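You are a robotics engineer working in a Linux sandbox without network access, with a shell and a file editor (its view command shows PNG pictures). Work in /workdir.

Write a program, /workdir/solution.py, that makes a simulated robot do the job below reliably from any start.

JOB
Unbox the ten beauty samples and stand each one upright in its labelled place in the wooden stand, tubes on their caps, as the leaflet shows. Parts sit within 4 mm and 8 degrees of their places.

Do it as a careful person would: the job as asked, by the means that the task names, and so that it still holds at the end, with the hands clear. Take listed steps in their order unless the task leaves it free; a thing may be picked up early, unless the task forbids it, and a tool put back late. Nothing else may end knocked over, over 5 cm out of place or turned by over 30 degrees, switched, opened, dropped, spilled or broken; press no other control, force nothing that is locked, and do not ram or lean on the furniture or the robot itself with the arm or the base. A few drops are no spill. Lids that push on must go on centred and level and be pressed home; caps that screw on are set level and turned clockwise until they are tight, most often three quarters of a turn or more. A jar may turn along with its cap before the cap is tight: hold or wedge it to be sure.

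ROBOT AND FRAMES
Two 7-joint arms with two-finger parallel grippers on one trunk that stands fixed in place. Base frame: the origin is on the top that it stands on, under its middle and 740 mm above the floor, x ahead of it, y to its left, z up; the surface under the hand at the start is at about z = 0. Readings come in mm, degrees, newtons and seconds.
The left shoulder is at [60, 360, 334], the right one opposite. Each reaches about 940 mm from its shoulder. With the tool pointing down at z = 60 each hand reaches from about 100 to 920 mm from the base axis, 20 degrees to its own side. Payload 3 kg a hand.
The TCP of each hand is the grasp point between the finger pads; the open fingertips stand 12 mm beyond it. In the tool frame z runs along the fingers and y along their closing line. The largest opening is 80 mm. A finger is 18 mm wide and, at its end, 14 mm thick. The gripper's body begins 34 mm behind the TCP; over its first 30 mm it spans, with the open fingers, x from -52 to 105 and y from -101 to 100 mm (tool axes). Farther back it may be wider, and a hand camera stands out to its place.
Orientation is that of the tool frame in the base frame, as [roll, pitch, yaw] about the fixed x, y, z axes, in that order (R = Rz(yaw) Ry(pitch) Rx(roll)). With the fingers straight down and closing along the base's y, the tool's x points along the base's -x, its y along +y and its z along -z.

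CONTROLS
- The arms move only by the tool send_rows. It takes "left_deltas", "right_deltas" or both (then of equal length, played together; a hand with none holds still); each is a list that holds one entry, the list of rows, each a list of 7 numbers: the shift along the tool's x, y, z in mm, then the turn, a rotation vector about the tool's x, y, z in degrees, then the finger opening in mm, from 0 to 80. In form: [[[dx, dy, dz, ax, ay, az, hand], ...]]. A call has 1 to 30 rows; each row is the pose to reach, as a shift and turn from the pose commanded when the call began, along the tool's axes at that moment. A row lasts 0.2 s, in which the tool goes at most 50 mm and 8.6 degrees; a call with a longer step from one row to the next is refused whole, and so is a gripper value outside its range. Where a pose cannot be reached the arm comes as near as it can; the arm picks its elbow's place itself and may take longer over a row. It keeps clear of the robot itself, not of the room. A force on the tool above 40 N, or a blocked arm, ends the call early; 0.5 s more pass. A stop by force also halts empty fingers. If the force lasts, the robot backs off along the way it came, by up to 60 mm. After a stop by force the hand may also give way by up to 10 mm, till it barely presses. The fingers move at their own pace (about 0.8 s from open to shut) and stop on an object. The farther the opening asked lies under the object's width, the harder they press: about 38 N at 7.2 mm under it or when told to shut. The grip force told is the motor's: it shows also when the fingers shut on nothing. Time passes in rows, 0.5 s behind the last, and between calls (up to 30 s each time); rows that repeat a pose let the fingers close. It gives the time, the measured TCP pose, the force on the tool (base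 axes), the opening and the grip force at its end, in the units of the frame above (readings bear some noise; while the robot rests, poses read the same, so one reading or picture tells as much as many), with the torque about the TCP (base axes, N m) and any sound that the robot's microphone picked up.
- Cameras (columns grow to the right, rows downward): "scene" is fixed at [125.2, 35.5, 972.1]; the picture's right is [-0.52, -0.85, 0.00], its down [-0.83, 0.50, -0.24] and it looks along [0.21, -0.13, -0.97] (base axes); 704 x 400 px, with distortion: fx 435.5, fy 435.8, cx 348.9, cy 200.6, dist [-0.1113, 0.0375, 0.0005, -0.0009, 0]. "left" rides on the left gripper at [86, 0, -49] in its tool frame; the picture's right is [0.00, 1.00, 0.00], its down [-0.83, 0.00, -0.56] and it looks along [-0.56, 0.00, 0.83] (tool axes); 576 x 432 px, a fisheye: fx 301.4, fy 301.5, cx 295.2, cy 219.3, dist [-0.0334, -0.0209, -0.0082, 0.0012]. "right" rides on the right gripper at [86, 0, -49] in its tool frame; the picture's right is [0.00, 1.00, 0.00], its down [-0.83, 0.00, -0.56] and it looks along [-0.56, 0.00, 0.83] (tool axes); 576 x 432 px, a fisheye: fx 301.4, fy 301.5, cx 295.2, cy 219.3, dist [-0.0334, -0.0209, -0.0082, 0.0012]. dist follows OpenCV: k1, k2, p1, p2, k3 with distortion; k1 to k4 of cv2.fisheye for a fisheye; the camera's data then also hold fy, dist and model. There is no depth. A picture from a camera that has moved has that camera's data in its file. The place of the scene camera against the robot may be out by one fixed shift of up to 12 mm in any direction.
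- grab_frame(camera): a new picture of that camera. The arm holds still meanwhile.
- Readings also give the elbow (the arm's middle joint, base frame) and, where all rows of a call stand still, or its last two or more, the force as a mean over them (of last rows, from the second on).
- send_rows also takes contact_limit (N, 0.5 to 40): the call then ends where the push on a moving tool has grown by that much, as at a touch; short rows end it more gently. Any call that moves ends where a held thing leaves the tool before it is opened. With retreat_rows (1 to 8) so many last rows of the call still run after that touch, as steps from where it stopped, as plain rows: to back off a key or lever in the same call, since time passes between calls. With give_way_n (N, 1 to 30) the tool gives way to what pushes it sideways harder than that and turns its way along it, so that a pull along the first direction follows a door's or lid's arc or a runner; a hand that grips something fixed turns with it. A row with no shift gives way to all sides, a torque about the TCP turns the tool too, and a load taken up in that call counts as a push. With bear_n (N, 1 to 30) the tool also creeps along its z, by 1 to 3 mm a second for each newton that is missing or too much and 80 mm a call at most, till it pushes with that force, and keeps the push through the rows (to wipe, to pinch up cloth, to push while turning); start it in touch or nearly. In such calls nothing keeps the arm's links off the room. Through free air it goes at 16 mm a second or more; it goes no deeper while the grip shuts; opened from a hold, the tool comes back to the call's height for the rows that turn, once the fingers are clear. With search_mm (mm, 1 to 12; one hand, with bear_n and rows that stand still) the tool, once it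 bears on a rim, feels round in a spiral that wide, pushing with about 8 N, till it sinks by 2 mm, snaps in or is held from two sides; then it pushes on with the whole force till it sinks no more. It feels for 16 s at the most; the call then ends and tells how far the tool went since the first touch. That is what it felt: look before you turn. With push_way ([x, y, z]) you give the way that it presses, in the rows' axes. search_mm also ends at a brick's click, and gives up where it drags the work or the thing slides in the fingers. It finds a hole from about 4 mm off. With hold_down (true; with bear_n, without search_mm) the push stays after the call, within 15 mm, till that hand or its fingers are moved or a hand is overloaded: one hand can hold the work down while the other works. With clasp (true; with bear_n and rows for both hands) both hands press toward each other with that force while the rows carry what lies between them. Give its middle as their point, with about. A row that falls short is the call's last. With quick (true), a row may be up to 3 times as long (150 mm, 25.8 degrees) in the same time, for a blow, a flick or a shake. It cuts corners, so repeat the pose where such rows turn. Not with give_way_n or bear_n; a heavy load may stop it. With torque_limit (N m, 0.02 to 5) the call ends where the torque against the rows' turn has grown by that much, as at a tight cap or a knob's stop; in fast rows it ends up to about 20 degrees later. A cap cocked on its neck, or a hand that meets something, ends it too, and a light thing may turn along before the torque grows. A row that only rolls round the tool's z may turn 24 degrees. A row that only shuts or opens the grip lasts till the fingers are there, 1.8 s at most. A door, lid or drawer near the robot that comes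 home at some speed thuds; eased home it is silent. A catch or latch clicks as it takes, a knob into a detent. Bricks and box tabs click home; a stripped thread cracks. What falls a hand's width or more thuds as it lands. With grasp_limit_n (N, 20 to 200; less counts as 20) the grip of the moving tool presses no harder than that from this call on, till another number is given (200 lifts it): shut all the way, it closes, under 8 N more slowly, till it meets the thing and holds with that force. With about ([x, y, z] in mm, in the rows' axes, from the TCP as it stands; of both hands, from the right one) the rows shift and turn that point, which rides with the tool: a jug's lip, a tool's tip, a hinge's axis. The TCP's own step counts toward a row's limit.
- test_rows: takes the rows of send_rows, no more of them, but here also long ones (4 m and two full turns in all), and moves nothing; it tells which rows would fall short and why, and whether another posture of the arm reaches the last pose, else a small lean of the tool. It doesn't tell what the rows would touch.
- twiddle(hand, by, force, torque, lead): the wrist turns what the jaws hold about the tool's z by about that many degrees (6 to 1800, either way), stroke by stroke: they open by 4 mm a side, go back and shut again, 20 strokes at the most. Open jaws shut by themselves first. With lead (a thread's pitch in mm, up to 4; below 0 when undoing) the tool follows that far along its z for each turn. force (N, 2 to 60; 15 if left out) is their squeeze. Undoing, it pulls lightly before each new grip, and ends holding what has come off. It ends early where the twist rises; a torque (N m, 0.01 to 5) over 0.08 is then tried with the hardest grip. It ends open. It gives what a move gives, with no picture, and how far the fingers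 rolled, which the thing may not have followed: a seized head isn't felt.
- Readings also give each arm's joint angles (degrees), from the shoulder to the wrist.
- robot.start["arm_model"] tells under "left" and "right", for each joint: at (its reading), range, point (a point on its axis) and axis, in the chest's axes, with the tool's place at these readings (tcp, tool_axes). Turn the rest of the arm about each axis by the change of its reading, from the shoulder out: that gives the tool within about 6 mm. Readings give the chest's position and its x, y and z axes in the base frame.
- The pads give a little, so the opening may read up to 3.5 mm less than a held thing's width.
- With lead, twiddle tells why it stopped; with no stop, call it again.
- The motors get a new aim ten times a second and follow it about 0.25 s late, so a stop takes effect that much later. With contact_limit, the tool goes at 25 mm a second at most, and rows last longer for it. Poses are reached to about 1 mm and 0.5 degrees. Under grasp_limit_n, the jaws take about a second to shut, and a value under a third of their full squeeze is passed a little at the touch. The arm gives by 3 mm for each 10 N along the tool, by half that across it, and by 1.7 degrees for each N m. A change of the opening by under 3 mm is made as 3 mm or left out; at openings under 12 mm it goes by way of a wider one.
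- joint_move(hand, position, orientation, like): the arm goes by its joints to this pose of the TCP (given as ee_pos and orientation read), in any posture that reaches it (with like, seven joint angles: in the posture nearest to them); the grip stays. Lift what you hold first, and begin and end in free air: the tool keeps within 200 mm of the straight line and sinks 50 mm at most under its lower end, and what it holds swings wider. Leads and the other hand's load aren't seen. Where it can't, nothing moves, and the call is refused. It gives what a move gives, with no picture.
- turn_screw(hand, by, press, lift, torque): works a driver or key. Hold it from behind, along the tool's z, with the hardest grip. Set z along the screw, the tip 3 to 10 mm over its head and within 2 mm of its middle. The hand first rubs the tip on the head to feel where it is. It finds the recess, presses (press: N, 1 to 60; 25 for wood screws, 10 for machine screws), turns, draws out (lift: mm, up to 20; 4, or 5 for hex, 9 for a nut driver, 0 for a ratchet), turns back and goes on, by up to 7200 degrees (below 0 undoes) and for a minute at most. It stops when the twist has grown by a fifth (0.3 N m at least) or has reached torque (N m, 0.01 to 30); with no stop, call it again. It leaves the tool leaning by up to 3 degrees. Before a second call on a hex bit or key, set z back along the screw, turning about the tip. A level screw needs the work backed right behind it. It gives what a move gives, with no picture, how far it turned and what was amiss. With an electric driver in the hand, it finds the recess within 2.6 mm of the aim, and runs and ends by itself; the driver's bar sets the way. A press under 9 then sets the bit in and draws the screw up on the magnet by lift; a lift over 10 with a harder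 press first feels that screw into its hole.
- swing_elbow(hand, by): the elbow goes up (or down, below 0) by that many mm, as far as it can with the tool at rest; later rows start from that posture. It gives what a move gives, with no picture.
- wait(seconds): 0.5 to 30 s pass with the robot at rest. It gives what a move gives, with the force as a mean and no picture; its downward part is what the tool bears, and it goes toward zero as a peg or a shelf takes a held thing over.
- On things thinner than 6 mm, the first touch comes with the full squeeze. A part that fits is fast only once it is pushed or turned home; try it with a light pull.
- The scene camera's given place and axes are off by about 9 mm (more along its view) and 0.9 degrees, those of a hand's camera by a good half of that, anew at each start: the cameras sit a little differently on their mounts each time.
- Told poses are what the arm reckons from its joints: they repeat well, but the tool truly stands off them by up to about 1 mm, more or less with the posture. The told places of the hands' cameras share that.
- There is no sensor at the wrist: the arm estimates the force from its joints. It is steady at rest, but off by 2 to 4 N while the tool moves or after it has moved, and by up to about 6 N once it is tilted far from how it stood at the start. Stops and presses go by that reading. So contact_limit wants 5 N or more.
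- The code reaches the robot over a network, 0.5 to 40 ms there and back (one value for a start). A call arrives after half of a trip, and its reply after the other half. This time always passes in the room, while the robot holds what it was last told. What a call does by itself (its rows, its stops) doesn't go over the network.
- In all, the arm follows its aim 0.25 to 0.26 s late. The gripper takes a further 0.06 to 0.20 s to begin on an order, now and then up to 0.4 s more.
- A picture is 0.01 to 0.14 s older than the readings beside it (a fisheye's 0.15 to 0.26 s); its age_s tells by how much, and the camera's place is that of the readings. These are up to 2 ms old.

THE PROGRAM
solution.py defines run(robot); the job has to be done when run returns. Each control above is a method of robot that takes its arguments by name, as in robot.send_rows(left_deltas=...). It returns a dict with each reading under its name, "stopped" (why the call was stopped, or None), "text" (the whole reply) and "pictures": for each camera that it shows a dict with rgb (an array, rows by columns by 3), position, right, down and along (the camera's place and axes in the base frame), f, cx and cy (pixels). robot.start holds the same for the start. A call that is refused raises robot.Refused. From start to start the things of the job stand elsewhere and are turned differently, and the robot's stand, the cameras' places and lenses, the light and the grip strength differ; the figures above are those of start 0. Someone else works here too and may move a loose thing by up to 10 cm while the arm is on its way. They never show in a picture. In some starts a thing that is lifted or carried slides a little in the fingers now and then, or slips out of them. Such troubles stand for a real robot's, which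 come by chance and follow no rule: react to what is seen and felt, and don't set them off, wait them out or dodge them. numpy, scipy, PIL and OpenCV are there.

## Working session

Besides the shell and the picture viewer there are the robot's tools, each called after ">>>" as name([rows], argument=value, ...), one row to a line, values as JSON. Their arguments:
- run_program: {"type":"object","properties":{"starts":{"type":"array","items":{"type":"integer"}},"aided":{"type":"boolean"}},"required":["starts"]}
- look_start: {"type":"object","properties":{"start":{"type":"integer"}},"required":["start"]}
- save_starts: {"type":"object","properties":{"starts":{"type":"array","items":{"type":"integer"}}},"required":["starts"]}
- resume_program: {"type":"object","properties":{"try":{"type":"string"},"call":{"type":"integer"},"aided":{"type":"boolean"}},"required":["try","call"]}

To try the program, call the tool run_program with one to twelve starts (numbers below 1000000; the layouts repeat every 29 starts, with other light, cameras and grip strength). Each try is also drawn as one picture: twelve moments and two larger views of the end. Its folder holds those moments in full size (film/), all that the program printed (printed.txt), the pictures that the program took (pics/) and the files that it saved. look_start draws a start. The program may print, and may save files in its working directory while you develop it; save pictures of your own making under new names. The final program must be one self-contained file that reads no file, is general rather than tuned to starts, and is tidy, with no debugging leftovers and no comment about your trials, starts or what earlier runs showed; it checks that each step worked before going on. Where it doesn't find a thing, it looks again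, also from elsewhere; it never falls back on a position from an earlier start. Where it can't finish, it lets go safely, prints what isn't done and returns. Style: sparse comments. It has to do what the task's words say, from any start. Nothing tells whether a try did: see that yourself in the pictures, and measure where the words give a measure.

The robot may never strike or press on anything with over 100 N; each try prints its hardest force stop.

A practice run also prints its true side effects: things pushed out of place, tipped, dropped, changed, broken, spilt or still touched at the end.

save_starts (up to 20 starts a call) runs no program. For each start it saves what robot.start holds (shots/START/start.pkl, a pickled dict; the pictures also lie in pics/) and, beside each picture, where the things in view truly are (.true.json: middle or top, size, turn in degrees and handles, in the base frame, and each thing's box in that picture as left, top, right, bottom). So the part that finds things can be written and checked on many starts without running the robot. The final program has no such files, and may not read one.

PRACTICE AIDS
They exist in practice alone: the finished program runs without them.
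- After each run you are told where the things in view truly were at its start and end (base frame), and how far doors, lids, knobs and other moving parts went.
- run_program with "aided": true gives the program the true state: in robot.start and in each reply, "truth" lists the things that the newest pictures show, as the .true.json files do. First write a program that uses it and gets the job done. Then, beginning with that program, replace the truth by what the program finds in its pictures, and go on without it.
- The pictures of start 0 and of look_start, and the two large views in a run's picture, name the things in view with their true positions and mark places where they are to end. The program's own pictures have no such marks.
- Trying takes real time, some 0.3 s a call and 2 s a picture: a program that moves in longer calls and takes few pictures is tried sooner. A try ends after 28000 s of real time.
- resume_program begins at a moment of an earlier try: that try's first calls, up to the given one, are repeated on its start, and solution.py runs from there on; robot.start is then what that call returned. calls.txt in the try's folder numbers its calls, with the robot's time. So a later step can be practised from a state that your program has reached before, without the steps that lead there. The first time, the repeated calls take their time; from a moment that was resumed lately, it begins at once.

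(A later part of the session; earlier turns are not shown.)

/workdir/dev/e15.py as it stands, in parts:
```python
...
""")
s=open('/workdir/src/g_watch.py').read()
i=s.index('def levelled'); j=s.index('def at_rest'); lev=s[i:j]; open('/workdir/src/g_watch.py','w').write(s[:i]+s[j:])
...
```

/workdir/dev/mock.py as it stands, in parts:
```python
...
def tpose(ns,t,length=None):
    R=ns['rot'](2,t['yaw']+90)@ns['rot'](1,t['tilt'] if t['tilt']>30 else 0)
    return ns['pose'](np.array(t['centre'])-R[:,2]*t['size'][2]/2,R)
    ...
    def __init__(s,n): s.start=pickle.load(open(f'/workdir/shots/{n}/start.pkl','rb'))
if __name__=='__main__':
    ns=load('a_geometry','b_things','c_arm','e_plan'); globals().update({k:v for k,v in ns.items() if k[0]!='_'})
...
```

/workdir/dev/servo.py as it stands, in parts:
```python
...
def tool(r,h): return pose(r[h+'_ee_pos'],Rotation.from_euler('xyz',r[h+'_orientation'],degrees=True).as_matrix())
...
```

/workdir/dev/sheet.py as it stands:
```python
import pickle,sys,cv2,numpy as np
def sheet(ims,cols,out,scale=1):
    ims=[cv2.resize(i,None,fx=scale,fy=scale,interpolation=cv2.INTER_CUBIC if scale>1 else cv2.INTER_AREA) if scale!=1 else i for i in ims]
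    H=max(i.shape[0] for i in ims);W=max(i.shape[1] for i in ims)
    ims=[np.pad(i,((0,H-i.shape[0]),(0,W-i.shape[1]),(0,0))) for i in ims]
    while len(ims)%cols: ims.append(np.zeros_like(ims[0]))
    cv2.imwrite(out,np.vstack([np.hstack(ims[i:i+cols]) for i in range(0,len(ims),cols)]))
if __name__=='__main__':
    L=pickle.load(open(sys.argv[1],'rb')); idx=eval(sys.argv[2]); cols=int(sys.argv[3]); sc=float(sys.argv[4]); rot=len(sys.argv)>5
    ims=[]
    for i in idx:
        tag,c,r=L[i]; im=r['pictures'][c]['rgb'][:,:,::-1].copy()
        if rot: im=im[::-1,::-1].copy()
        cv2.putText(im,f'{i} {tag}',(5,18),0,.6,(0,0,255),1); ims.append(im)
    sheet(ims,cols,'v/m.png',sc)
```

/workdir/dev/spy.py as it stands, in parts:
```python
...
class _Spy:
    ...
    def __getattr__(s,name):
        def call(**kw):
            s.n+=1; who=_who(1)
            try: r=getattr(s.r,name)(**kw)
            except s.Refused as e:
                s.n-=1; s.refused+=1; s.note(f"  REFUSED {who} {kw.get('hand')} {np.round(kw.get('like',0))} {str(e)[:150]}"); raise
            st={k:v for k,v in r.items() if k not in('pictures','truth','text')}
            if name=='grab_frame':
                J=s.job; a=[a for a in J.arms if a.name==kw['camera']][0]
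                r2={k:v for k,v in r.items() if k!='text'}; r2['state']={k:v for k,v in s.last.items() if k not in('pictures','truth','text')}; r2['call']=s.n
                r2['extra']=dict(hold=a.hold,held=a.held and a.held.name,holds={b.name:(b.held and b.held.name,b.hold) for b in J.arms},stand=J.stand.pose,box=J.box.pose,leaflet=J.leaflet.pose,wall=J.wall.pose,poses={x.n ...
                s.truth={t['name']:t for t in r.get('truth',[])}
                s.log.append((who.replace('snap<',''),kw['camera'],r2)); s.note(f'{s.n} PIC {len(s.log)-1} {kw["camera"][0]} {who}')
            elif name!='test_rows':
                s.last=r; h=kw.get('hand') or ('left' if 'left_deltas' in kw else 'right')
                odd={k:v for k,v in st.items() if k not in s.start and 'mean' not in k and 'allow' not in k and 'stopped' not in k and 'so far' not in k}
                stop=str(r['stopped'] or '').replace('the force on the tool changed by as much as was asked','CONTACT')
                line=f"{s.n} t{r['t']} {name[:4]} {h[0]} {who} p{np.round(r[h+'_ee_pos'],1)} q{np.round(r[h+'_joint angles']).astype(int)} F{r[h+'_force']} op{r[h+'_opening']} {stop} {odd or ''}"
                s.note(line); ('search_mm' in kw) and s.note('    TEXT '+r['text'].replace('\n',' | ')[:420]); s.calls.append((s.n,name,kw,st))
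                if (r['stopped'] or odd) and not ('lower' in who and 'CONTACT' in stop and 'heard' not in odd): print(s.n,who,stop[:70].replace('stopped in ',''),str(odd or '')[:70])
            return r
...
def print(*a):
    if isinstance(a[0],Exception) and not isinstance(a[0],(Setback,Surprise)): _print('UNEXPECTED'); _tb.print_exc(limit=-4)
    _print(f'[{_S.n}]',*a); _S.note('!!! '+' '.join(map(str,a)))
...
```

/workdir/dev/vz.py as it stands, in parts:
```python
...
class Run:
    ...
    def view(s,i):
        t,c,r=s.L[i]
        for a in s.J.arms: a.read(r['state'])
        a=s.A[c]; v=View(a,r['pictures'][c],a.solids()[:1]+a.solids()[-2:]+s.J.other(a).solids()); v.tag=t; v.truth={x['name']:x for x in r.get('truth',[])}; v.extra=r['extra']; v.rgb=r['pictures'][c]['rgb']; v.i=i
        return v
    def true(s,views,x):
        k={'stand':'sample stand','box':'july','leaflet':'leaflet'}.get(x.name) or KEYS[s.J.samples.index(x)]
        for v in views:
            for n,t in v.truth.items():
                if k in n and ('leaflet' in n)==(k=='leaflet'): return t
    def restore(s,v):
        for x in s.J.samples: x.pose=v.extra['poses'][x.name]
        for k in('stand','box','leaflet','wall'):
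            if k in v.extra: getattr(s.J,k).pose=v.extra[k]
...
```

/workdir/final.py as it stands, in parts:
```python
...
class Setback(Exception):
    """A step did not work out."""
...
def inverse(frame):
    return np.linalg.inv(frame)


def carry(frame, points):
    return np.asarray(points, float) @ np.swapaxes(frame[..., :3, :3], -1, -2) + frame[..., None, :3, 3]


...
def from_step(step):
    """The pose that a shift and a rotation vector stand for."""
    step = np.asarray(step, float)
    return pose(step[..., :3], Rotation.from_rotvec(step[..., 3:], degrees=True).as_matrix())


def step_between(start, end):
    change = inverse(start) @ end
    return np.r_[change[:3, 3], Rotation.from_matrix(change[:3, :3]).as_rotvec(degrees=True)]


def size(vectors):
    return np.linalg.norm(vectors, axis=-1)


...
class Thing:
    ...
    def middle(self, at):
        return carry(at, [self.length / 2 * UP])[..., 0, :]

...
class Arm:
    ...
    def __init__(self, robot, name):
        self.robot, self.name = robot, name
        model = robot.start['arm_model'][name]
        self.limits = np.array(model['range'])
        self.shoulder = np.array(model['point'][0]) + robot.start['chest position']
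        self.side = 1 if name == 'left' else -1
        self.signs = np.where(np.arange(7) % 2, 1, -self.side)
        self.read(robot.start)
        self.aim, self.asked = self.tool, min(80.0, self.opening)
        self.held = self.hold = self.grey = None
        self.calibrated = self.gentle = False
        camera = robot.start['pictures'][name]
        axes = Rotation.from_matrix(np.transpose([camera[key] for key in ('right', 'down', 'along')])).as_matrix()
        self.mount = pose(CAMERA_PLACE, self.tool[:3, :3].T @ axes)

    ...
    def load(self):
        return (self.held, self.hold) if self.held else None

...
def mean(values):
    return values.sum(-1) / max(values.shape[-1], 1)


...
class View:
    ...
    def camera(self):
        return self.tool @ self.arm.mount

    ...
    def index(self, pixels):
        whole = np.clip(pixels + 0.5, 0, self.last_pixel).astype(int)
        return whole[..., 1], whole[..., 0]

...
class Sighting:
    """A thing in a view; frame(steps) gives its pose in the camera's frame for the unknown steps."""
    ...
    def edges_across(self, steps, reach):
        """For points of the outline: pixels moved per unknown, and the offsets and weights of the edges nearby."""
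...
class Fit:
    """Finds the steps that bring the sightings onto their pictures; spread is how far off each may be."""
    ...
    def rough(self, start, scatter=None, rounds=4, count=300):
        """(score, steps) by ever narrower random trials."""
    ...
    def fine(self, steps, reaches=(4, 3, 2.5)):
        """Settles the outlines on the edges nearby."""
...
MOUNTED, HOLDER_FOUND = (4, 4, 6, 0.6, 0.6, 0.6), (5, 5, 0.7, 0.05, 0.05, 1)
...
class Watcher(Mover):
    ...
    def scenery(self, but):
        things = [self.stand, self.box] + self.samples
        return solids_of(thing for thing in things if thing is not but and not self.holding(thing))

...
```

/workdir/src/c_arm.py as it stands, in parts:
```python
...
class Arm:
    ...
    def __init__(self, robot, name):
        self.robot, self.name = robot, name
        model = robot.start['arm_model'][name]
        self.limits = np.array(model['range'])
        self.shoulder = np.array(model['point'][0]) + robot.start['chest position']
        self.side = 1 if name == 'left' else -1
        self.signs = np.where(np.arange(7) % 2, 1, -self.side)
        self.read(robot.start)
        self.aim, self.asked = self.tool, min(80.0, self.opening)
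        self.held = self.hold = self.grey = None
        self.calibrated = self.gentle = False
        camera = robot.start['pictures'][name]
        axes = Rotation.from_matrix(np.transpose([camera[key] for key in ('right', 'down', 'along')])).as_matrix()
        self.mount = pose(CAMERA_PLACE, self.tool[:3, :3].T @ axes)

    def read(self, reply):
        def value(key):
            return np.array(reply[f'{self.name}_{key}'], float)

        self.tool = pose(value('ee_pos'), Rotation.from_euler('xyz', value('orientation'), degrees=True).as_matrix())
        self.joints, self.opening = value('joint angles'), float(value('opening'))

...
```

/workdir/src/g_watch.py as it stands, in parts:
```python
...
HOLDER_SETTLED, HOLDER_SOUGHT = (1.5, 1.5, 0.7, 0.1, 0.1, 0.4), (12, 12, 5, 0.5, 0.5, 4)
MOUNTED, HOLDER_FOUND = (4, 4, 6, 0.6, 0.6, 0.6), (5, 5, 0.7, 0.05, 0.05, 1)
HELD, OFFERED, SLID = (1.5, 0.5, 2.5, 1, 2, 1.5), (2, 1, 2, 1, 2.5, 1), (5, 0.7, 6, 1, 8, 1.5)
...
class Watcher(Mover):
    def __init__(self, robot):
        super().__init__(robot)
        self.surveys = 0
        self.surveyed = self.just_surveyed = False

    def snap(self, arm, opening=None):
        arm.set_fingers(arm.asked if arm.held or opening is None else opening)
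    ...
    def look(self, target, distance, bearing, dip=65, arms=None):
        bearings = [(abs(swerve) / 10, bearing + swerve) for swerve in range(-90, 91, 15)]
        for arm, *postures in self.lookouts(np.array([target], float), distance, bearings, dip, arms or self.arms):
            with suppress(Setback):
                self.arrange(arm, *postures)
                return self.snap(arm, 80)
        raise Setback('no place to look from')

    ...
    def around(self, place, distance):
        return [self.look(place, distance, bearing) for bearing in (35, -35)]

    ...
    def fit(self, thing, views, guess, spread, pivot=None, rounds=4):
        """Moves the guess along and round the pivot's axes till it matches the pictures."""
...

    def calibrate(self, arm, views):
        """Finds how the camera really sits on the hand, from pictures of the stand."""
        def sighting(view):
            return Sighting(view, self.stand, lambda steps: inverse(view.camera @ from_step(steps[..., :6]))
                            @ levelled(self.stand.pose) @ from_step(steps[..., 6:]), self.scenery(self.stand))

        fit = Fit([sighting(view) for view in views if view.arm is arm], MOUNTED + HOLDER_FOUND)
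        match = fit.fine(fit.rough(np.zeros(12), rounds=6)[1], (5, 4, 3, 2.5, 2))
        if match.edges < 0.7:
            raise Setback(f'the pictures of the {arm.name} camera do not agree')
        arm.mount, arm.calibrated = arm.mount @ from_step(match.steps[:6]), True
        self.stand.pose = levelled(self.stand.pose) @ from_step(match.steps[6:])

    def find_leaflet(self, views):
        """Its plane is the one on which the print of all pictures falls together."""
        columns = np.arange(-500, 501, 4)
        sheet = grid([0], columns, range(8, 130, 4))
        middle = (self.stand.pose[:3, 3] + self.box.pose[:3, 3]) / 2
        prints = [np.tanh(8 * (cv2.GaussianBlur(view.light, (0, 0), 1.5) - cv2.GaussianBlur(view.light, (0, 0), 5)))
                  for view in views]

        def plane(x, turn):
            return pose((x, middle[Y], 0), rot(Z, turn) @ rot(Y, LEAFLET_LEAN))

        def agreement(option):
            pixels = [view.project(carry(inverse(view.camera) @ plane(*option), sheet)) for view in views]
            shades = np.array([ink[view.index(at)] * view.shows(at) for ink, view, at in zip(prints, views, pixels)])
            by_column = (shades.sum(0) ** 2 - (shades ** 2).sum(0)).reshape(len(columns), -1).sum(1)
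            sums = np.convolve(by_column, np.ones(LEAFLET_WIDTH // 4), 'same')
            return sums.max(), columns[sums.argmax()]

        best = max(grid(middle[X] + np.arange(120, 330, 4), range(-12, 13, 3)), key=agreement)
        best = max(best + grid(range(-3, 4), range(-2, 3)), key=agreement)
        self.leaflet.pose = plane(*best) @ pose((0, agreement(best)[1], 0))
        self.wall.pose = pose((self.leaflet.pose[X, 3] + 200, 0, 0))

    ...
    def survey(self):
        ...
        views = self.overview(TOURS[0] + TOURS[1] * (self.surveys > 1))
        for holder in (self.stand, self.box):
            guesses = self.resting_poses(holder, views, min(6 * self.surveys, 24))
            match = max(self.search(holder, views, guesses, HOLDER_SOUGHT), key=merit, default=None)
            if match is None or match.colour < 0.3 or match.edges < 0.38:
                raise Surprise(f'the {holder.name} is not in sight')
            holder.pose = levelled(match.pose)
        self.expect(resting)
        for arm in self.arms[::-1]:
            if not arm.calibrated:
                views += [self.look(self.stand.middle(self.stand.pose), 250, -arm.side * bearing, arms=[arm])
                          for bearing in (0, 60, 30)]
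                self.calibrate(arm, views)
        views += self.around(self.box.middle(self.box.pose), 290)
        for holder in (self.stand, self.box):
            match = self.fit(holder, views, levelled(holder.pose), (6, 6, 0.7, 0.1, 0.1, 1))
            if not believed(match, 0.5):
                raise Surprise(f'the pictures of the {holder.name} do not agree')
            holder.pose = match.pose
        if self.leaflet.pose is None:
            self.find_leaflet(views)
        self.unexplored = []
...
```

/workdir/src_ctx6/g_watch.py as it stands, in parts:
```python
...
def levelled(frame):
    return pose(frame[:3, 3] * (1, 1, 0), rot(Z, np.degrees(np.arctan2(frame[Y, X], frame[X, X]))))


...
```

```bash
cd /workdir; cat > dev/t63.py <<'E'
from vz import *
name=sys.argv[1]
R=Run(name); J=R.J
m0=[a.mount for a in Watcher(R).arms]
vs=[R.view(i) for i in range(12)]
R.restore(R.view(13))
T=R.true(vs,J.stand); P=tpose(ns,T)
for v in vs:
    p=R.L[v.i][2]['pictures'][v.arm.name]; m=m0[J.arms.index(v.arm)]
    print(v.i,v.arm.name,(v.tool@m)[:3,3]-p['position'],p.get('age_s'),p['dist'],R.L[v.i][2]['state'][v.arm.name+'_joint angles'])
for a,m in zip(J.arms,m0):
    a.mount=m
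    for k in (0.98,0.99,0.995,1,1.005,1.01,1.02):
        for v in vs: v.focal=np.array([301.4,301.5])*k
        def sg(view): return Sighting(view,J.stand,lambda s:inverse(view.camera@from_step(s[...,:6]))@P@from_step(s[...,6:]),J.scenery(J.stand))
        f=Fit([sg(v) for v in vs[:10] if v.arm is a],MOUNTED+(0.01,)*6); mt=f.fine(f.rough(np.zeros(12),rounds=6)[1],(5,4,3,2.5,2))
        print(a.name,k,f'{mt.edges:.3f}',mt.steps[:6])
E
dev/py dev/t63.py 035_start314
```

```text
0 right [ 0.07 -0.66 -0.08] 0.179 [-0.03 -0.02 -0.01  0.  ] [1.3, -41.4, 4.2, 160.4, 3.7, 75.2, 2.5]
1 left [ 0.63 -0.19  0.97] 0.212 [-0.03 -0.02 -0.01  0.  ] [1.2, -41.6, 4.3, 160.6, 3.8, 75.1, 2.7]
2 right [-0.03 -0.99 -0.18] 0.178 [-0.03 -0.02 -0.01  0.  ] [32.8, -19.8, 9.6, 144.5, 13.9, 66.5, 34.7]
3 left [ 0.89 -0.33  0.95] 0.233 [-0.03 -0.02 -0.01  0.  ] [29.4, -22.3, 10.8, 146.6, 14.1, 67.4, 32.4]
4 left [ 0.64 -0.33  0.92] 0.223 [-0.03 -0.02 -0.01  0.  ] [44.8, 13.6, 14.7, 123.5, 6.0, 48.2, 54.9]
5 left [ 0.78 -0.19  1.05] 0.209 [-0.03 -0.02 -0.01  0.  ] [41.3, 13.7, 17.8, 122.6, -2.5, 53.3, 15.5]
6 left [ 0.69 -0.08  0.99] 0.23 [-0.03 -0.02 -0.01  0.  ] [45.9, 13.5, 13.2, 122.7, 1.5, 52.4, 27.9]
7 right [ 0.03 -0.71 -0.32] 0.168 [-0.03 -0.02 -0.01  0.  ] [34.5, -15.7, 6.2, 158.3, 10.6, 44.8, 32.4]
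8 right [ 0.2  -0.66 -0.02] 0.16 [-0.03 -0.02 -0.01  0.  ] [31.5, -15.9, 7.8, 158.1, -1.6, 46.1, -19.8]
9 right [-0.01 -0.44 -0.02] 0.17 [-0.03 -0.02 -0.01  0.  ] [29.5, -15.9, 10.7, 158.0, 5.8, 46.9, 5.2]
10 right [-0.03 -0.64  0.22] 0.185 [-0.03 -0.02 -0.01  0.  ] [53.4, 22.9, 12.1, 103.7, 0.1, 61.7, 29.9]
11 right [-0.07 -0.53 -0.18] 0.186 [-0.03 -0.02 -0.01  0.  ] [56.1, 26.0, 10.6, 101.0, 5.7, 51.9, 97.1]
right 0.98 0.966 [-1.72 -1.78  7.97 -0.18 -0.48  0.16]
right 0.99 0.985 [-1.65 -1.76  5.11 -0.18 -0.48  0.17]
right 0.995 0.987 [-1.89 -1.74  3.62 -0.17 -0.42  0.18]
right 1 0.987 [-2.2  -1.72  2.09 -0.17 -0.35  0.18]
right 1.005 0.987 [-2.52 -1.7   0.56 -0.16 -0.28  0.19]
right 1.01 0.987 [-2.79 -1.67 -0.97 -0.16 -0.22  0.19]
right 1.02 0.979 [-3.   -1.61 -3.9  -0.15 -0.16  0.19]
left 0.98 0.840 [-7.12  3.22 11.52 -0.3   1.29  0.8 ]
left 0.99 0.855 [-5.8   3.31  8.67 -0.27  0.98  0.78]
left 0.995 0.860 [-4.94  3.35  7.21 -0.25  0.79  0.76]
left 1 0.863 [-4.03  3.37  5.75 -0.24  0.6   0.74]
left 1.005 0.866 [-3.05  3.3   4.27 -0.25  0.4   0.72]
left 1.01 0.867 [-2.02  3.17  2.81 -0.27  0.19  0.7 ]
left 1.02 0.856 [-0.66  3.35 -0.06 -0.23 -0.12  0.67]
```

```bash
cd /workdir; cat > dev/t64.py <<'E'
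# per-view stand measurements for calibration studies
from vz import *
import glob
out={}
names=[os.path.dirname(f).split('/')[1] for f in sorted(glob.glob('runs/*/log.pkl')) if f[5:8]>='018']
for name in names[int(sys.argv[1])::2]:
  try:
    R=Run(name); J=R.J
    if not all('survey' in R.L[i][0] for i in range(12)): print('skip',name); continue
    m0=[a.mount for a in Watcher(R).arms]
    vs=[R.view(i) for i in range(12)]
    R.restore(R.view(12))
    P=tpose(ns,R.true(vs,J.stand)); B=tpose(ns,R.true(vs,J.box)); J.stand.pose=P; J.box.pose=B
    for x in J.samples: x.pose=None
    rec=dict(m0=m0,m=[a.mount for a in J.arms],P=P,B=B,views=[])
    for v in vs:
        for th,T in((J.stand,P),(J.box,B)):
            C=inverse(v.camera)@T
            sg=Sighting(v,th,lambda s:C@from_step(s),J.scenery(th)); f=Fit([sg],(8,8,8,2,2,2))
            mt=f.fine(f.rough(np.zeros(6),(4,4,3,.5,.5,.5))[1],(4,3,2.5,2))
            if mt.seen<100 or mt.edges<.75: continue
            C=C@from_step(mt.steps); rates,off,w,o=sg.edges_across(np.zeros(6),2)
            w=(w*np.exp(-2*off**2)).sum(1); info=rates.T*(w/(w+.15)*(1+o.contour)/2)@rates
            rec['views'].append(dict(i=v.i,arm=J.arms.index(v.arm),thing=th.name,tool=v.tool,C=C,info=info,e=mt.edges,n=mt.seen,q=R.L[v.i][2]['state'][v.arm.name+'_joint angles']))
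    out[name]=rec
  except Exception as e: print(name,repr(e))
pickle.dump(out,open(f'v/cal{sys.argv[1]}.pkl','wb')); print(len(out))
E
(time dev/py dev/t64.py 0) > v/c0.txt 2>&1 & (time dev/py dev/t64.py 1) > v/c1.txt 2>&1; wait; cat v/c0.txt v/c1.txt; sed -n 1,110p src/a_geometry.py
```

```text
Still running in the background as job /tmp/bash_jobs.1000/f690029ff592 (pid 10891).
```

```bash
cat /tmp/bash_jobs.1000/f690029ff592/stdout
```

```text
bash: line 316: 10897 Killed                     dev/py dev/t64.py 0

real	11m4.440s
user	3m26.838s
sys	2m26.809s
47

real	11m20.754s
user	3m46.219s
sys	1m50.200s
"""Stands the ten beauty samples from the box in the wooden stand, in the leaflet's order.

Lengths are in mm, angles in degrees, poses are 4 x 4 matrices in the base frame.
"""
import heapq
import itertools
from collections import Counter, namedtuple
from contextlib import contextmanager, suppress
from functools import cache, cached_property

import cv2
import numpy as np
from scipy.spatial import ConvexHull
from scipy.spatial.transform import Rotation

X, Y, Z = 0, 1, 2
UP = np.array([0.0, 0.0, 1.0])


class Setback(Exception):
    """A step did not work out."""


class Surprise(Exception):
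    """A thing is not where it was thought to be."""


# ---------------------------------------------------------------- geometry

def rot(axis, degrees):
    angle = np.radians(np.asarray(degrees, float))
    i, j = (axis + 1) % 3, (axis + 2) % 3
    matrix = np.zeros(angle.shape + (3, 3))
    matrix[..., axis, axis] = 1
    matrix[..., i, i] = matrix[..., j, j] = np.cos(angle)
    matrix[..., j, i] = np.sin(angle)
    matrix[..., i, j] = -np.sin(angle)
    return matrix


def pose(place=(0, 0, 0), turn=np.eye(3)):
    place, turn = np.asarray(place, float), np.asarray(turn, float)
    frame = np.zeros(np.broadcast_shapes(place.shape[:-1], turn.shape[:-2]) + (4, 4))
    frame[..., :3, :3], frame[..., :3, 3], frame[..., 3, 3] = turn, place, 1
    return frame


def spun(axis, degrees):
    return pose(turn=rot(axis, degrees))


def inverse(frame):
    return np.linalg.inv(frame)


def carry(frame, points):
    return np.asarray(points, float) @ np.swapaxes(frame[..., :3, :3], -1, -2) + frame[..., None, :3, 3]


def times(matrices, vectors):
    return np.einsum('...ij,...j->...i', matrices, np.asarray(vectors, float))


def raised(frame, height):
    return pose(height * UP) @ frame


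def levelled(frame):
    return pose(frame[:3, 3] * (1, 1, 0), rot(Z, np.degrees(np.arctan2(frame[Y, X], frame[X, X]))))


def from_step(step):
    """The pose that a shift and a rotation vector stand for."""
    step = np.asarray(step, float)
    return pose(step[..., :3], Rotation.from_rotvec(step[..., 3:], degrees=True).as_matrix())


def step_between(start, end):
    change = inverse(start) @ end
    return np.r_[change[:3, 3], Rotation.from_matrix(change[:3, :3]).as_rotvec(degrees=True)]


def size(vectors):
    return np.linalg.norm(vectors, axis=-1)


def unit(vectors):
    return vectors / (size(vectors)[..., None] + 1e-12)


def tilt_of(frame):
    return np.degrees(np.arccos(np.clip(frame[2, 2], -1, 1)))


def grid(*axes):
    return np.stack(np.meshgrid(*axes, indexing='ij'), -1).reshape(-1, len(axes)).astype(float)


BEVELS = unit(np.delete(grid(*[(-1, 0, 1)] * 3), 13, 0))


class Hull:
    """A convex solid."""

    def __init__(self, corners, colour=None):
        self.corners, self.colour = np.asarray(corners, float), colour
        hull = ConvexHull(self.corners)
        self.faces, self.face_normals = self.corners[hull.simplices], hull.equations[:, :3]
        self.normals = np.unique(np.vstack([self.face_normals, BEVELS]).round(4), axis=0)
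        self.extent = (self.corners @ self.normals.T).max(0)
```

```bash
cd /workdir; cat > dev/t65.py <<'E'
from vz import *
from scipy.optimize import least_squares
D={}
for k in '012':
    if os.path.exists(f'v/cal{k}.pkl'): D.update(pickle.load(open(f'v/cal{k}.pkl','rb')))
def solve(r,use,truth=False,tool=(.6,.1),mount=(3,3,4,.5,.5,.5),pix=0.3,z=0.7,ret=False):
    V=[v for v in r['views'] if use(v)]
    W=[]
    for v in V:
        # tool noise carried into the thing's frame
        A=inverse(v['tool']@r['m0'][v['arm']]@v['C'])@v['tool']
        Jn=np.array([step_between(np.eye(4),A@from_step(1e-3*e)@inverse(A))/1e-3 for e in np.eye(6)]).T
        cov=np.linalg.inv(v['info']/(8*pix**2)+1e-6*np.eye(6))+Jn@np.diag(np.repeat(tool,3)**2+1e-9)@Jn.T
        W.append(np.linalg.cholesky(np.linalg.inv(cov)).T)
    hs=np.array((.01,)*6 if truth else (30,30,z,.05,.05,5))
    def res(p):
        o=[p[:6]/mount,p[6:12]/mount,p[12:18]/hs,p[18:]/hs]
        for v,w in zip(V,W):
            a=v['arm']; T=r['P']@from_step(p[12:18]) if v['thing']=='stand' else r['B']@from_step(p[18:])
            o.append(w@step_between(v['tool']@r['m0'][a]@from_step(p[6*a:6*a+6])@v['C'],T))
        return np.concatenate(o)
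    p=np.zeros(24)
    for _ in range(3):
        r0=res(p); Jm=np.array([(res(p+1e-3*e)-r0)/1e-3 for e in np.eye(24)]).T; p=p-np.linalg.lstsq(Jm,r0,rcond=None)[0]
    if ret: return p,res(p)[24:].reshape(-1,6)
    return [r['m0'][a]@from_step(p[6*a:6*a+6]) for a in(0,1)],p
def tcp_err(m,ref): return np.array([carry(a@inverse(b),[(0,0,10)])[0]-(0,0,10) for a,b in zip(m,ref)])
if __name__=='__main__':
    st=lambda v:v['thing']=='stand'
    E={}; S=[]
    for n,r in D.items():
        ref,p=solve(r,lambda v:True,True); S.append(p[:12].reshape(2,6))
        opts=dict(logged=r['m'],
          joint_rigid=solve(r,lambda v:st(v) and v['i']<10,tool=(0,0))[0],
          joint=solve(r,lambda v:st(v) and v['i']<10)[0],
          joint12=solve(r,lambda v:st(v))[0],
          joint_box=solve(r,lambda v:True)[0],
          single=[solve(r,lambda v:st(v) and v['i']<10 and v['arm']==a)[0][a] for a in(0,1)])
        for k,m in opts.items(): E.setdefault(k,[]).append(tcp_err(m,ref))
    print(len(D),'mount sd',np.vstack(S).std(0),np.vstack(S).mean(0))
    for k,e in E.items():
        e=np.array(e); s=size(e); o=np.argsort(-s.max(1))[:4]
        print(k,'rms',np.sqrt((e**2).mean((0,1))),'mean',e.mean((0,1)),'p90',np.percentile(s,90).round(2),[(list(D)[i],s[i].max().round(1)) for i in o])
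E
dev/py dev/t65.py
```

```text
47 mount sd [3.03 3.36 6.57 0.31 0.32 0.33] [ 0.39  0.61 -0.25 -0.05  0.06  0.04]
logged rms [0.85 0.66 0.99] mean [ 0.57 -0.18 -0.06] p90 1.83 [('035_start314', np.float64(6.7)), ('024_start254', np.float64(2.5)), ('033_start14', np.float64(2.4)), ('035_start312', np.float64(2.4))]
joint_rigid rms [0.74 0.55 1.5 ] mean [ 0.56 -0.18 -0.02] p90 2.55 [('019_start147', np.float64(3.6)), ('025_start264', np.float64(3.2)), ('018_start117', np.float64(3.0)), ('026_start273', np.float64(2.9))]
joint rms [0.4  0.29 0.5 ] mean [ 0.14  0.06 -0.36] p90 1.02 [('019_start147', np.float64(1.2)), ('033_start14', np.float64(1.1)), ('033_start279', np.float64(1.1)), ('035_start314', np.float64(1.1))]
joint12 rms [0.44 0.31 0.49] mean [ 0.33 -0.19 -0.35] p90 1.05 [('024_start258', np.float64(1.2)), ('025_start262', np.float64(1.2)), ('019_start147', np.float64(1.2)), ('033_start1096', np.float64(1.2))]
joint_box rms [0.32 0.32 0.49] mean [ 0.18 -0.2   0.4 ] p90 0.98 [('022_start238', np.float64(1.3)), ('018_start117', np.float64(1.2)), ('025_start262', np.float64(1.1)), ('035_start318', np.float64(1.1))]
single rms [0.61 0.45 0.49] mean [ 0.16  0.21 -0.39] p90 1.27 [('019_start147', np.float64(2.0)), ('023_start243', np.float64(1.8)), ('035_start314', np.float64(1.6)), ('033_start1011', np.float64(1.6))]
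```

```bash
cd /workdir; cat > dev/t66.py <<'E'
from t65 import *
st=lambda v:v['thing']=='stand'
refs={n:solve(r,lambda v:True,True,mount=(3.2,3.2,6.5,.33,.33,.33))[0] for n,r in D.items()}
for kw in [dict(mount=m,tool=t,pix=p) for m in((4,4,6,.6,.6,.6),(3.5,3.5,6.5,.35,.35,.35)) for t in((.3,.05),(.6,.1),(.6,.2),(1,.2)) for p in(.5,)]:
    e=np.array([tcp_err(solve(r,lambda v:st(v) and v['i']<10,**kw)[0],refs[n]) for n,r in D.items()]); s=size(e)
    print(kw,'rms',np.sqrt((e**2).mean((0,1))),'mean',e.mean((0,1)),'max',s.max().round(2))
E
dev/py dev/t66.py
```

```text
{'mount': (4, 4, 6, 0.6, 0.6, 0.6), 'tool': (0.3, 0.05), 'pix': 0.5} rms [0.39 0.28 0.42] mean [ 0.24 -0.01 -0.2 ] max 1.33
{'mount': (4, 4, 6, 0.6, 0.6, 0.6), 'tool': (0.6, 0.1), 'pix': 0.5} rms [0.35 0.25 0.45] mean [ 0.15  0.03 -0.34] max 1.1
{'mount': (4, 4, 6, 0.6, 0.6, 0.6), 'tool': (0.6, 0.2), 'pix': 0.5} rms [0.39 0.26 0.46] mean [ 0.21  0.05 -0.35] max 1.21
{'mount': (4, 4, 6, 0.6, 0.6, 0.6), 'tool': (1, 0.2), 'pix': 0.5} rms [0.47 0.33 0.5 ] mean [ 0.19  0.04 -0.4 ] max 1.33
{'mount': (3.5, 3.5, 6.5, 0.35, 0.35, 0.35), 'tool': (0.3, 0.05), 'pix': 0.5} rms [0.39 0.27 0.43] mean [ 0.24 -0.01 -0.2 ] max 1.29
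{'mount': (3.5, 3.5, 6.5, 0.35, 0.35, 0.35), 'tool': (0.6, 0.1), 'pix': 0.5} rms [0.36 0.26 0.45] mean [ 0.16  0.03 -0.33] max 1.12
{'mount': (3.5, 3.5, 6.5, 0.35, 0.35, 0.35), 'tool': (0.6, 0.2), 'pix': 0.5} rms [0.41 0.27 0.46] mean [ 0.22  0.05 -0.35] max 1.23
{'mount': (3.5, 3.5, 6.5, 0.35, 0.35, 0.35), 'tool': (1, 0.2), 'pix': 0.5} rms [0.51 0.39 0.5 ] mean [ 0.21  0.03 -0.4 ] max 1.44
```

```bash
cd /workdir; cat dev/ed.py; cp -r src src_ctx10; grep -n "calibrated" src/*.py dev/*.py | head; cat > dev/e33.py <<'E'
from ed import *
import re
p='/workdir/src/g_watch.py'; s=open(p).read()
a=s.index('    def calibrate(self'); b=s.index('    def find_leaflet')
s=s[:a]+'''    def calibrate(self, views):
        """Finds how the cameras really sit on the hands, from pictures of the stand.

        Unknown are the stand's pose, the two mounts, and how far the hand was off its reading in each picture.
        """
        def sighting(index, view):
            def frame(steps):
                stand, mount, hand = (from_step(steps[..., 6 * row:6 * row + 6])
                                      for row in (0, 1 + self.arms.index(view.arm), 3 + index))
                return inverse(view.tool @ hand @ view.arm.mount @ mount) @ levelled(self.stand.pose) @ stand

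            return Sighting(view, self.stand, frame, self.scenery(self.stand))

        spread = np.concatenate([HOLDER_FOUND, MOUNTED, MOUNTED] + [POSED] * len(views))
        rows, steps, sightings = np.arange(len(spread)) // 6, np.zeros(len(spread)), []
        for arm, sought in zip(self.arms, (rows < 2, rows == 2)):
            own = [sighting(index, view) for index, view in enumerate(views) if view.arm is arm]
            sightings += own
            steps = Fit(own, spread).rough(steps, spread * sought, rounds=6)[1]
            steps, edges, *_ = Fit(sightings, spread).fine(steps, (5, 4, 3, 2.5, 2))
            if edges < 0.78:
                raise Setback(f'the pictures of the {arm.name} camera do not agree')
        for arm, step in zip(self.arms, steps.reshape(-1, 6)[1:]):
            arm.mount = arm.mount @ from_step(step)
        self.stand.pose, self.calibrated = levelled(self.stand.pose) @ from_step(steps[:6]), True

'''+s[b:]
old=s[s.index("        for arm in self.arms[::-1]:\n            if not arm.calibrated"):s.index("        views += self.around(self.box.middle")]
s=s.replace(old,'''        if not self.calibrated:
            views += [self.look(self.stand.middle(self.stand.pose), 250, -arm.side * bearing, arms=[arm])
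                      for arm in self.arms[::-1] for bearing in (0, 60, 30)]
            self.calibrate(views)
''')
s=s.replace("self.surveyed = self.just_surveyed = False\n\n    def snap","self.calibrated = self.surveyed = self.just_surveyed = False\n\n    def snap")
s=s.replace("MOUNTED, HOLDER_FOUND = (4, 4, 6, 0.6, 0.6, 0.6), (5, 5, 0.7, 0.05, 0.05, 1)","HOLDER_FOUND = (5, 5, 0.7, 0.05, 0.05, 1)\nMOUNTED, POSED = (4, 4, 6, 0.6, 0.6, 0.6), (0.5, 0.5, 0.5, 0.1, 0.1, 0.1)")
open(p,'w').write(s)
p='/workdir/src/c_arm.py'; s=open(p).read(); s=s.replace("self.calibrated = self.gentle = False","self.gentle = False"); open(p,'w').write(s)
E
cd dev; ./py e33.py; cd ..; diff -r src src_ctx10 | grep -c '^[<>]'
cat > dev/t67.py <<'E'
# replay of the survey's first part with the present code
from t65 import *
import gc
names=sys.argv[1:] if len(sys.argv)>2 or not sys.argv[1].isdigit() else list(D)[int(sys.argv[1])::2]
f0=Fit.fine; seen=[]
def fine(s,*a,**k):
    m=f0(s,*a,**k); seen.append(m); return m
Fit.fine=fine
for name in names:
    R=Run(name,cal=False); J=R.J; r=D[name]
    vs=[R.view(i) for i in range(12)]; R.restore(vs[4]); del R.L
    t=time.time(); seen.clear()
    try: J.calibrate(vs[:10])
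    except Setback as e: print(name,e,[m.edges for m in seen]); continue
    t=time.time()-t; es=np.array([m.edges for m in seen])
    ref=solve(r,lambda v:True,True)[0]
    m=J.fit(J.stand,vs,levelled(J.stand.pose),(6,6,.7,.1,.1,1))
    print(name,f'{t:.1f}s',es,'new',size(tcp_err([a.mount for a in J.arms],ref)),'old',size(tcp_err(r['m'],ref)),'stand',step_between(r['P'],m.pose)[[0,1,2,5]],f'{m.edges:.2f}',flush=True)
    del R,J,vs; gc.collect()
E
dev/py dev/t67.py 035_start314 035_start312 033_start14
```

```text
def sub(f,a,b):
    f='/workdir/src/'+f+'.py'; s=open(f).read(); assert s.count(a)==1,(f,a,s.count(a)); open(f,'w').write(s.replace(a,b))
def cut(f,a,b,new):
    f='/workdir/src/'+f+'.py'; s=open(f).read(); assert s.count(a)==1,(f,a,s.count(a)); i=s.index(a); j=s.index(b,i+1) if b else len(s); open(f,'w').write(s[:i]+new+s[j:])
src/c_arm.py:49:        self.calibrated = self.gentle = False
src/g_watch.py:232:        arm.mount, arm.calibrated = arm.mount @ from_step(match.steps[:6]), True
src/g_watch.py:278:            if not arm.calibrated:
dev/e11.py:13:sub('c_arm',"self.calibrated = False","self.calibrated = self.gentle = False")
dev/e7.py:60:sub('c_arm',"self.held = self.hold = self.grey = None\n","self.held = self.hold = self.grey = None\n        self.calibrated = False\n")
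dev/e7.py:82:sub('g_watch',"arm.mount = arm.mount @ from_step(match.steps[:6])","arm.mount, arm.calibrated = arm.mount @ from_step(match.steps[:6]), True")
dev/e7.py:102:            if not arm.calibrated:
51
035_start314 3.6s [0.99 0.99] new [0.76 1.05] old [1.18 6.7 ] stand [-1.09 -0.33  0.1  -0.13] 0.92
035_start312 3.5s [0.98 0.98] new [0.39 0.06] old [2.41 0.73] stand [-0.08  0.23  0.03  0.09] 0.97
033_start14 4.0s [0.98 0.98] new [0.41 0.91] old [2.44 1.35] stand [-0.3   0.58  0.4   0.12] 0.96
```

```bash
cd /workdir; (dev/py dev/t67.py 0 > v/c0.txt 2>&1 &  dev/py dev/t67.py 1 > v/c1.txt 2>&1; wait); cat v/c0.txt v/c1.txt | cut -c1-120
```

```text
018_start117 3.9s [0.97 0.97] new [0.16 0.69] old [1.82 0.71] stand [-0.42 -0.01 -0.01  0.07] 0.96
018_start127 4.0s [0.99 0.99] new [0.77 0.56] old [0.63 0.3 ] stand [ 0.31 -0.2   0.19  0.04] 0.99
018_start142 3.3s [0.98 0.98] new [0.77 0.79] old [0.8  1.39] stand [-0.    0.4   0.3   0.13] 0.97
019_start151 3.3s [0.97 0.97] new [0.65 0.86] old [1.46 0.78] stand [-0.09  0.09  0.39  0.05] 0.96
021_start203 3.3s [0.99 0.99] new [0.46 0.34] old [1.86 0.66] stand [-0.23  0.17  0.02  0.06] 0.99
021_start221 3.6s [0.99 0.99] new [0.73 0.52] old [1.22 0.83] stand [-0.05 -0.41  0.05 -0.01] 0.98
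021_start229 3.8s [0.99 0.98] new [0.69 0.85] old [0.65 0.63] stand [0.03 0.12 0.23 0.06] 0.97
022_start236 3.5s [0.99 0.99] new [0.53 0.69] old [1.17 0.7 ] stand [-0.33  0.4   0.31  0.06] 0.99
022_start240 3.3s [0.99 0.99] new [0.87 0.34] old [1.57 1.01] stand [ 0.08  0.31 -0.12  0.04] 0.99
023_start237 3.5s [0.97 0.97] new [0.5  0.21] old [1.66 1.08] stand [0.06 0.11 0.04 0.08] 0.96
023_start245 3.6s [0.99 0.98] new [0.43 0.44] old [0.54 0.61] stand [-0.16  0.4   0.08  0.1 ] 0.97
024_start250 3.7s [0.99 0.98] new [0.54 0.68] old [1.06 1.46] stand [-0.29 -0.08  0.27  0.03] 0.98
024_start258 3.6s [0.99 0.98] new [0.9  0.91] old [1.33 1.46] stand [-0.31 -0.09  0.43  0.01] 0.97
025_start260 3.3s [0.98 0.98] new [0.33 0.69] old [1.11 1.53] stand [-0.04  0.2   0.39  0.03] 0.97
025_start264 3.4s [0.99 0.99] new [0.58 0.58] old [1.79 1.29] stand [0.13 0.24 0.21 0.07] 0.99
026_start266 3.5s [0.98 0.98] new [0.62 0.26] old [1.6  0.82] stand [-0.05  0.32  0.25  0.04] 0.97
026_start271 3.5s [0.99 0.99] new [1.15 0.76] old [1.41 1.31] stand [-0.33  0.68  0.16  0.11] 0.99
026_start275 3.6s [0.97 0.97] new [0.31 0.52] old [0.73 1.45] stand [-0.14  0.22  0.25  0.09] 0.97
027_start278 3.7s [0.97 0.98] new [0.36 0.69] old [0.15 1.21] stand [-0.58  0.41  0.09  0.07] 0.98
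033_start1011 3.7s [0.97 0.97] new [0.83 0.61] old [1.93 1.19] stand [-0.64  0.11  0.14  0.1 ] 0.97
033_start14 3.4s [0.98 0.98] new [0.41 0.91] old [2.44 1.35] stand [-0.3   0.58  0.4   0.12] 0.96
035_start310 3.4s [0.99 0.99] new [0.5  0.19] old [0.35 1.34] stand [-0.49 -0.08  0.41 -0.  ] 0.98
035_start314 3.5s [0.99 0.99] new [0.76 1.05] old [1.18 6.7 ] stand [-1.09 -0.33  0.1  -0.13] 0.92
035_start318 3.8s [0.98 0.97] new [0.34 0.27] old [1.83 0.57] stand [-0.12  0.05  0.36  0.08] 0.96
018_start121 4.2s [0.98 0.98] new [0.75 0.65] old [1.54 1.53] stand [-0.49  0.3  -0.03 -0.01] 0.97
018_start132 4.1s [0.99 0.99] new [0.91 0.44] old [1.44 1.12] stand [0.15 0.24 0.28 0.05] 0.99
019_start147 3.6s [0.99 0.99] new [0.99 0.47] old [2.2  0.56] stand [ 0.08 -0.07  0.37  0.11] 0.99
019_start157 3.6s [0.99 0.99] new [0.76 0.53] old [1.43 0.6 ] stand [-0.3  -0.14  0.23  0.07] 0.99
021_start217 3.3s [0.97 0.97] new [0.17 0.47] old [1.37 1.11] stand [-0.47 -0.02  0.19  0.  ] 0.96
021_start227 3.2s [0.99 0.98] new [0.48 0.47] old [0.89 2.05] stand [-0.4  -0.09  0.48 -0.  ] 0.98
022_start233 3.5s [0.99 0.98] new [0.55 0.66] old [1.64 1.64] stand [-0.49  0.28  0.25  0.07] 0.97
022_start238 3.6s [0.98 0.97] new [0.39 0.63] old [2.21 0.62] stand [-0.26 -0.07  0.21  0.06] 0.97
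023_start233 3.3s [0.99 0.98] new [0.55 0.65] old [1.48 1.24] stand [-0.53  0.34  0.09  0.07] 0.97
023_start243 3.5s [0.99 0.99] new [0.83 0.72] old [1.22 1.01] stand [-0.64  0.59 -0.    0.08] 0.98
024_start247 3.5s [0.98 0.98] new [0.47 0.5 ] old [1.75 1.69] stand [-0.64  0.25  0.07  0.11] 0.97
024_start254 3.7s [0.98 0.98] new [0.61 0.29] old [2.46 1.31] stand [-0.68 -0.02  0.18  0.04] 0.97
024_start261 3.9s [0.99 0.98] new [0.57 0.36] old [1.65 0.52] stand [-0.47 -0.14  0.24  0.06] 0.98
025_start262 3.6s [0.98 0.98] new [0.92 0.32] old [0.18 1.01] stand [-0.19  0.06  0.13  0.07] 0.97
025_start266 3.4s [0.98 0.98] new [0.56 0.42] old [1.62 0.91] stand [-0.19  0.51  0.2   0.07] 0.97
026_start269 3.8s [0.99 0.99] new [0.84 0.49] old [0.62 1.06] stand [0.11 0.38 0.22 0.08] 0.99
026_start273 3.4s [0.99 0.99] new [1.   0.68] old [1.44 0.99] stand [ 0.26 -0.19  0.26  0.09] 0.99
027_start276 3.3s [0.99 0.98] new [0.71 0.65] old [0.56 1.12] stand [-0.73  0.19  0.21  0.07] 0.98
027_start280 3.8s [0.98 0.98] new [0.51 0.22] old [1.23 0.54] stand [-0.61 -0.04  0.2   0.05] 0.98
033_start1096 3.9s [0.99 0.99] new [0.9  0.64] old [0.72 0.79] stand [-0.55 -0.2   0.27  0.02] 0.99
033_start279 3.7s [0.99 0.99] new [0.93 0.65] old [0.97 1.67] stand [-0.23 -0.05  0.35  0.05] 0.98
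035_start312 3.5s [0.98 0.98] new [0.39 0.06] old [2.41 0.73] stand [-0.08  0.23  0.03  0.09] 0.97
035_start316 3.7s [0.98 0.98] new [0.23 0.45] old [0.72 1.13] stand [-0.45  0.11  0.16 -0.01] 0.98
```

```bash
cd /workdir; cat dev/build.sh; sh dev/build.sh; dev/py dev/lint.py | tail -5
```

```text
cd /workdir; cat src/*.py > final.py; cat final.py dev/spy.py > solution.py; echo "INJECT.update($1)" >> solution.py; python3 -c "import solution"
unused local lookouts found
unused local posture found
unused arg posture found
2088 lines; >120: 0 >130: 0
```

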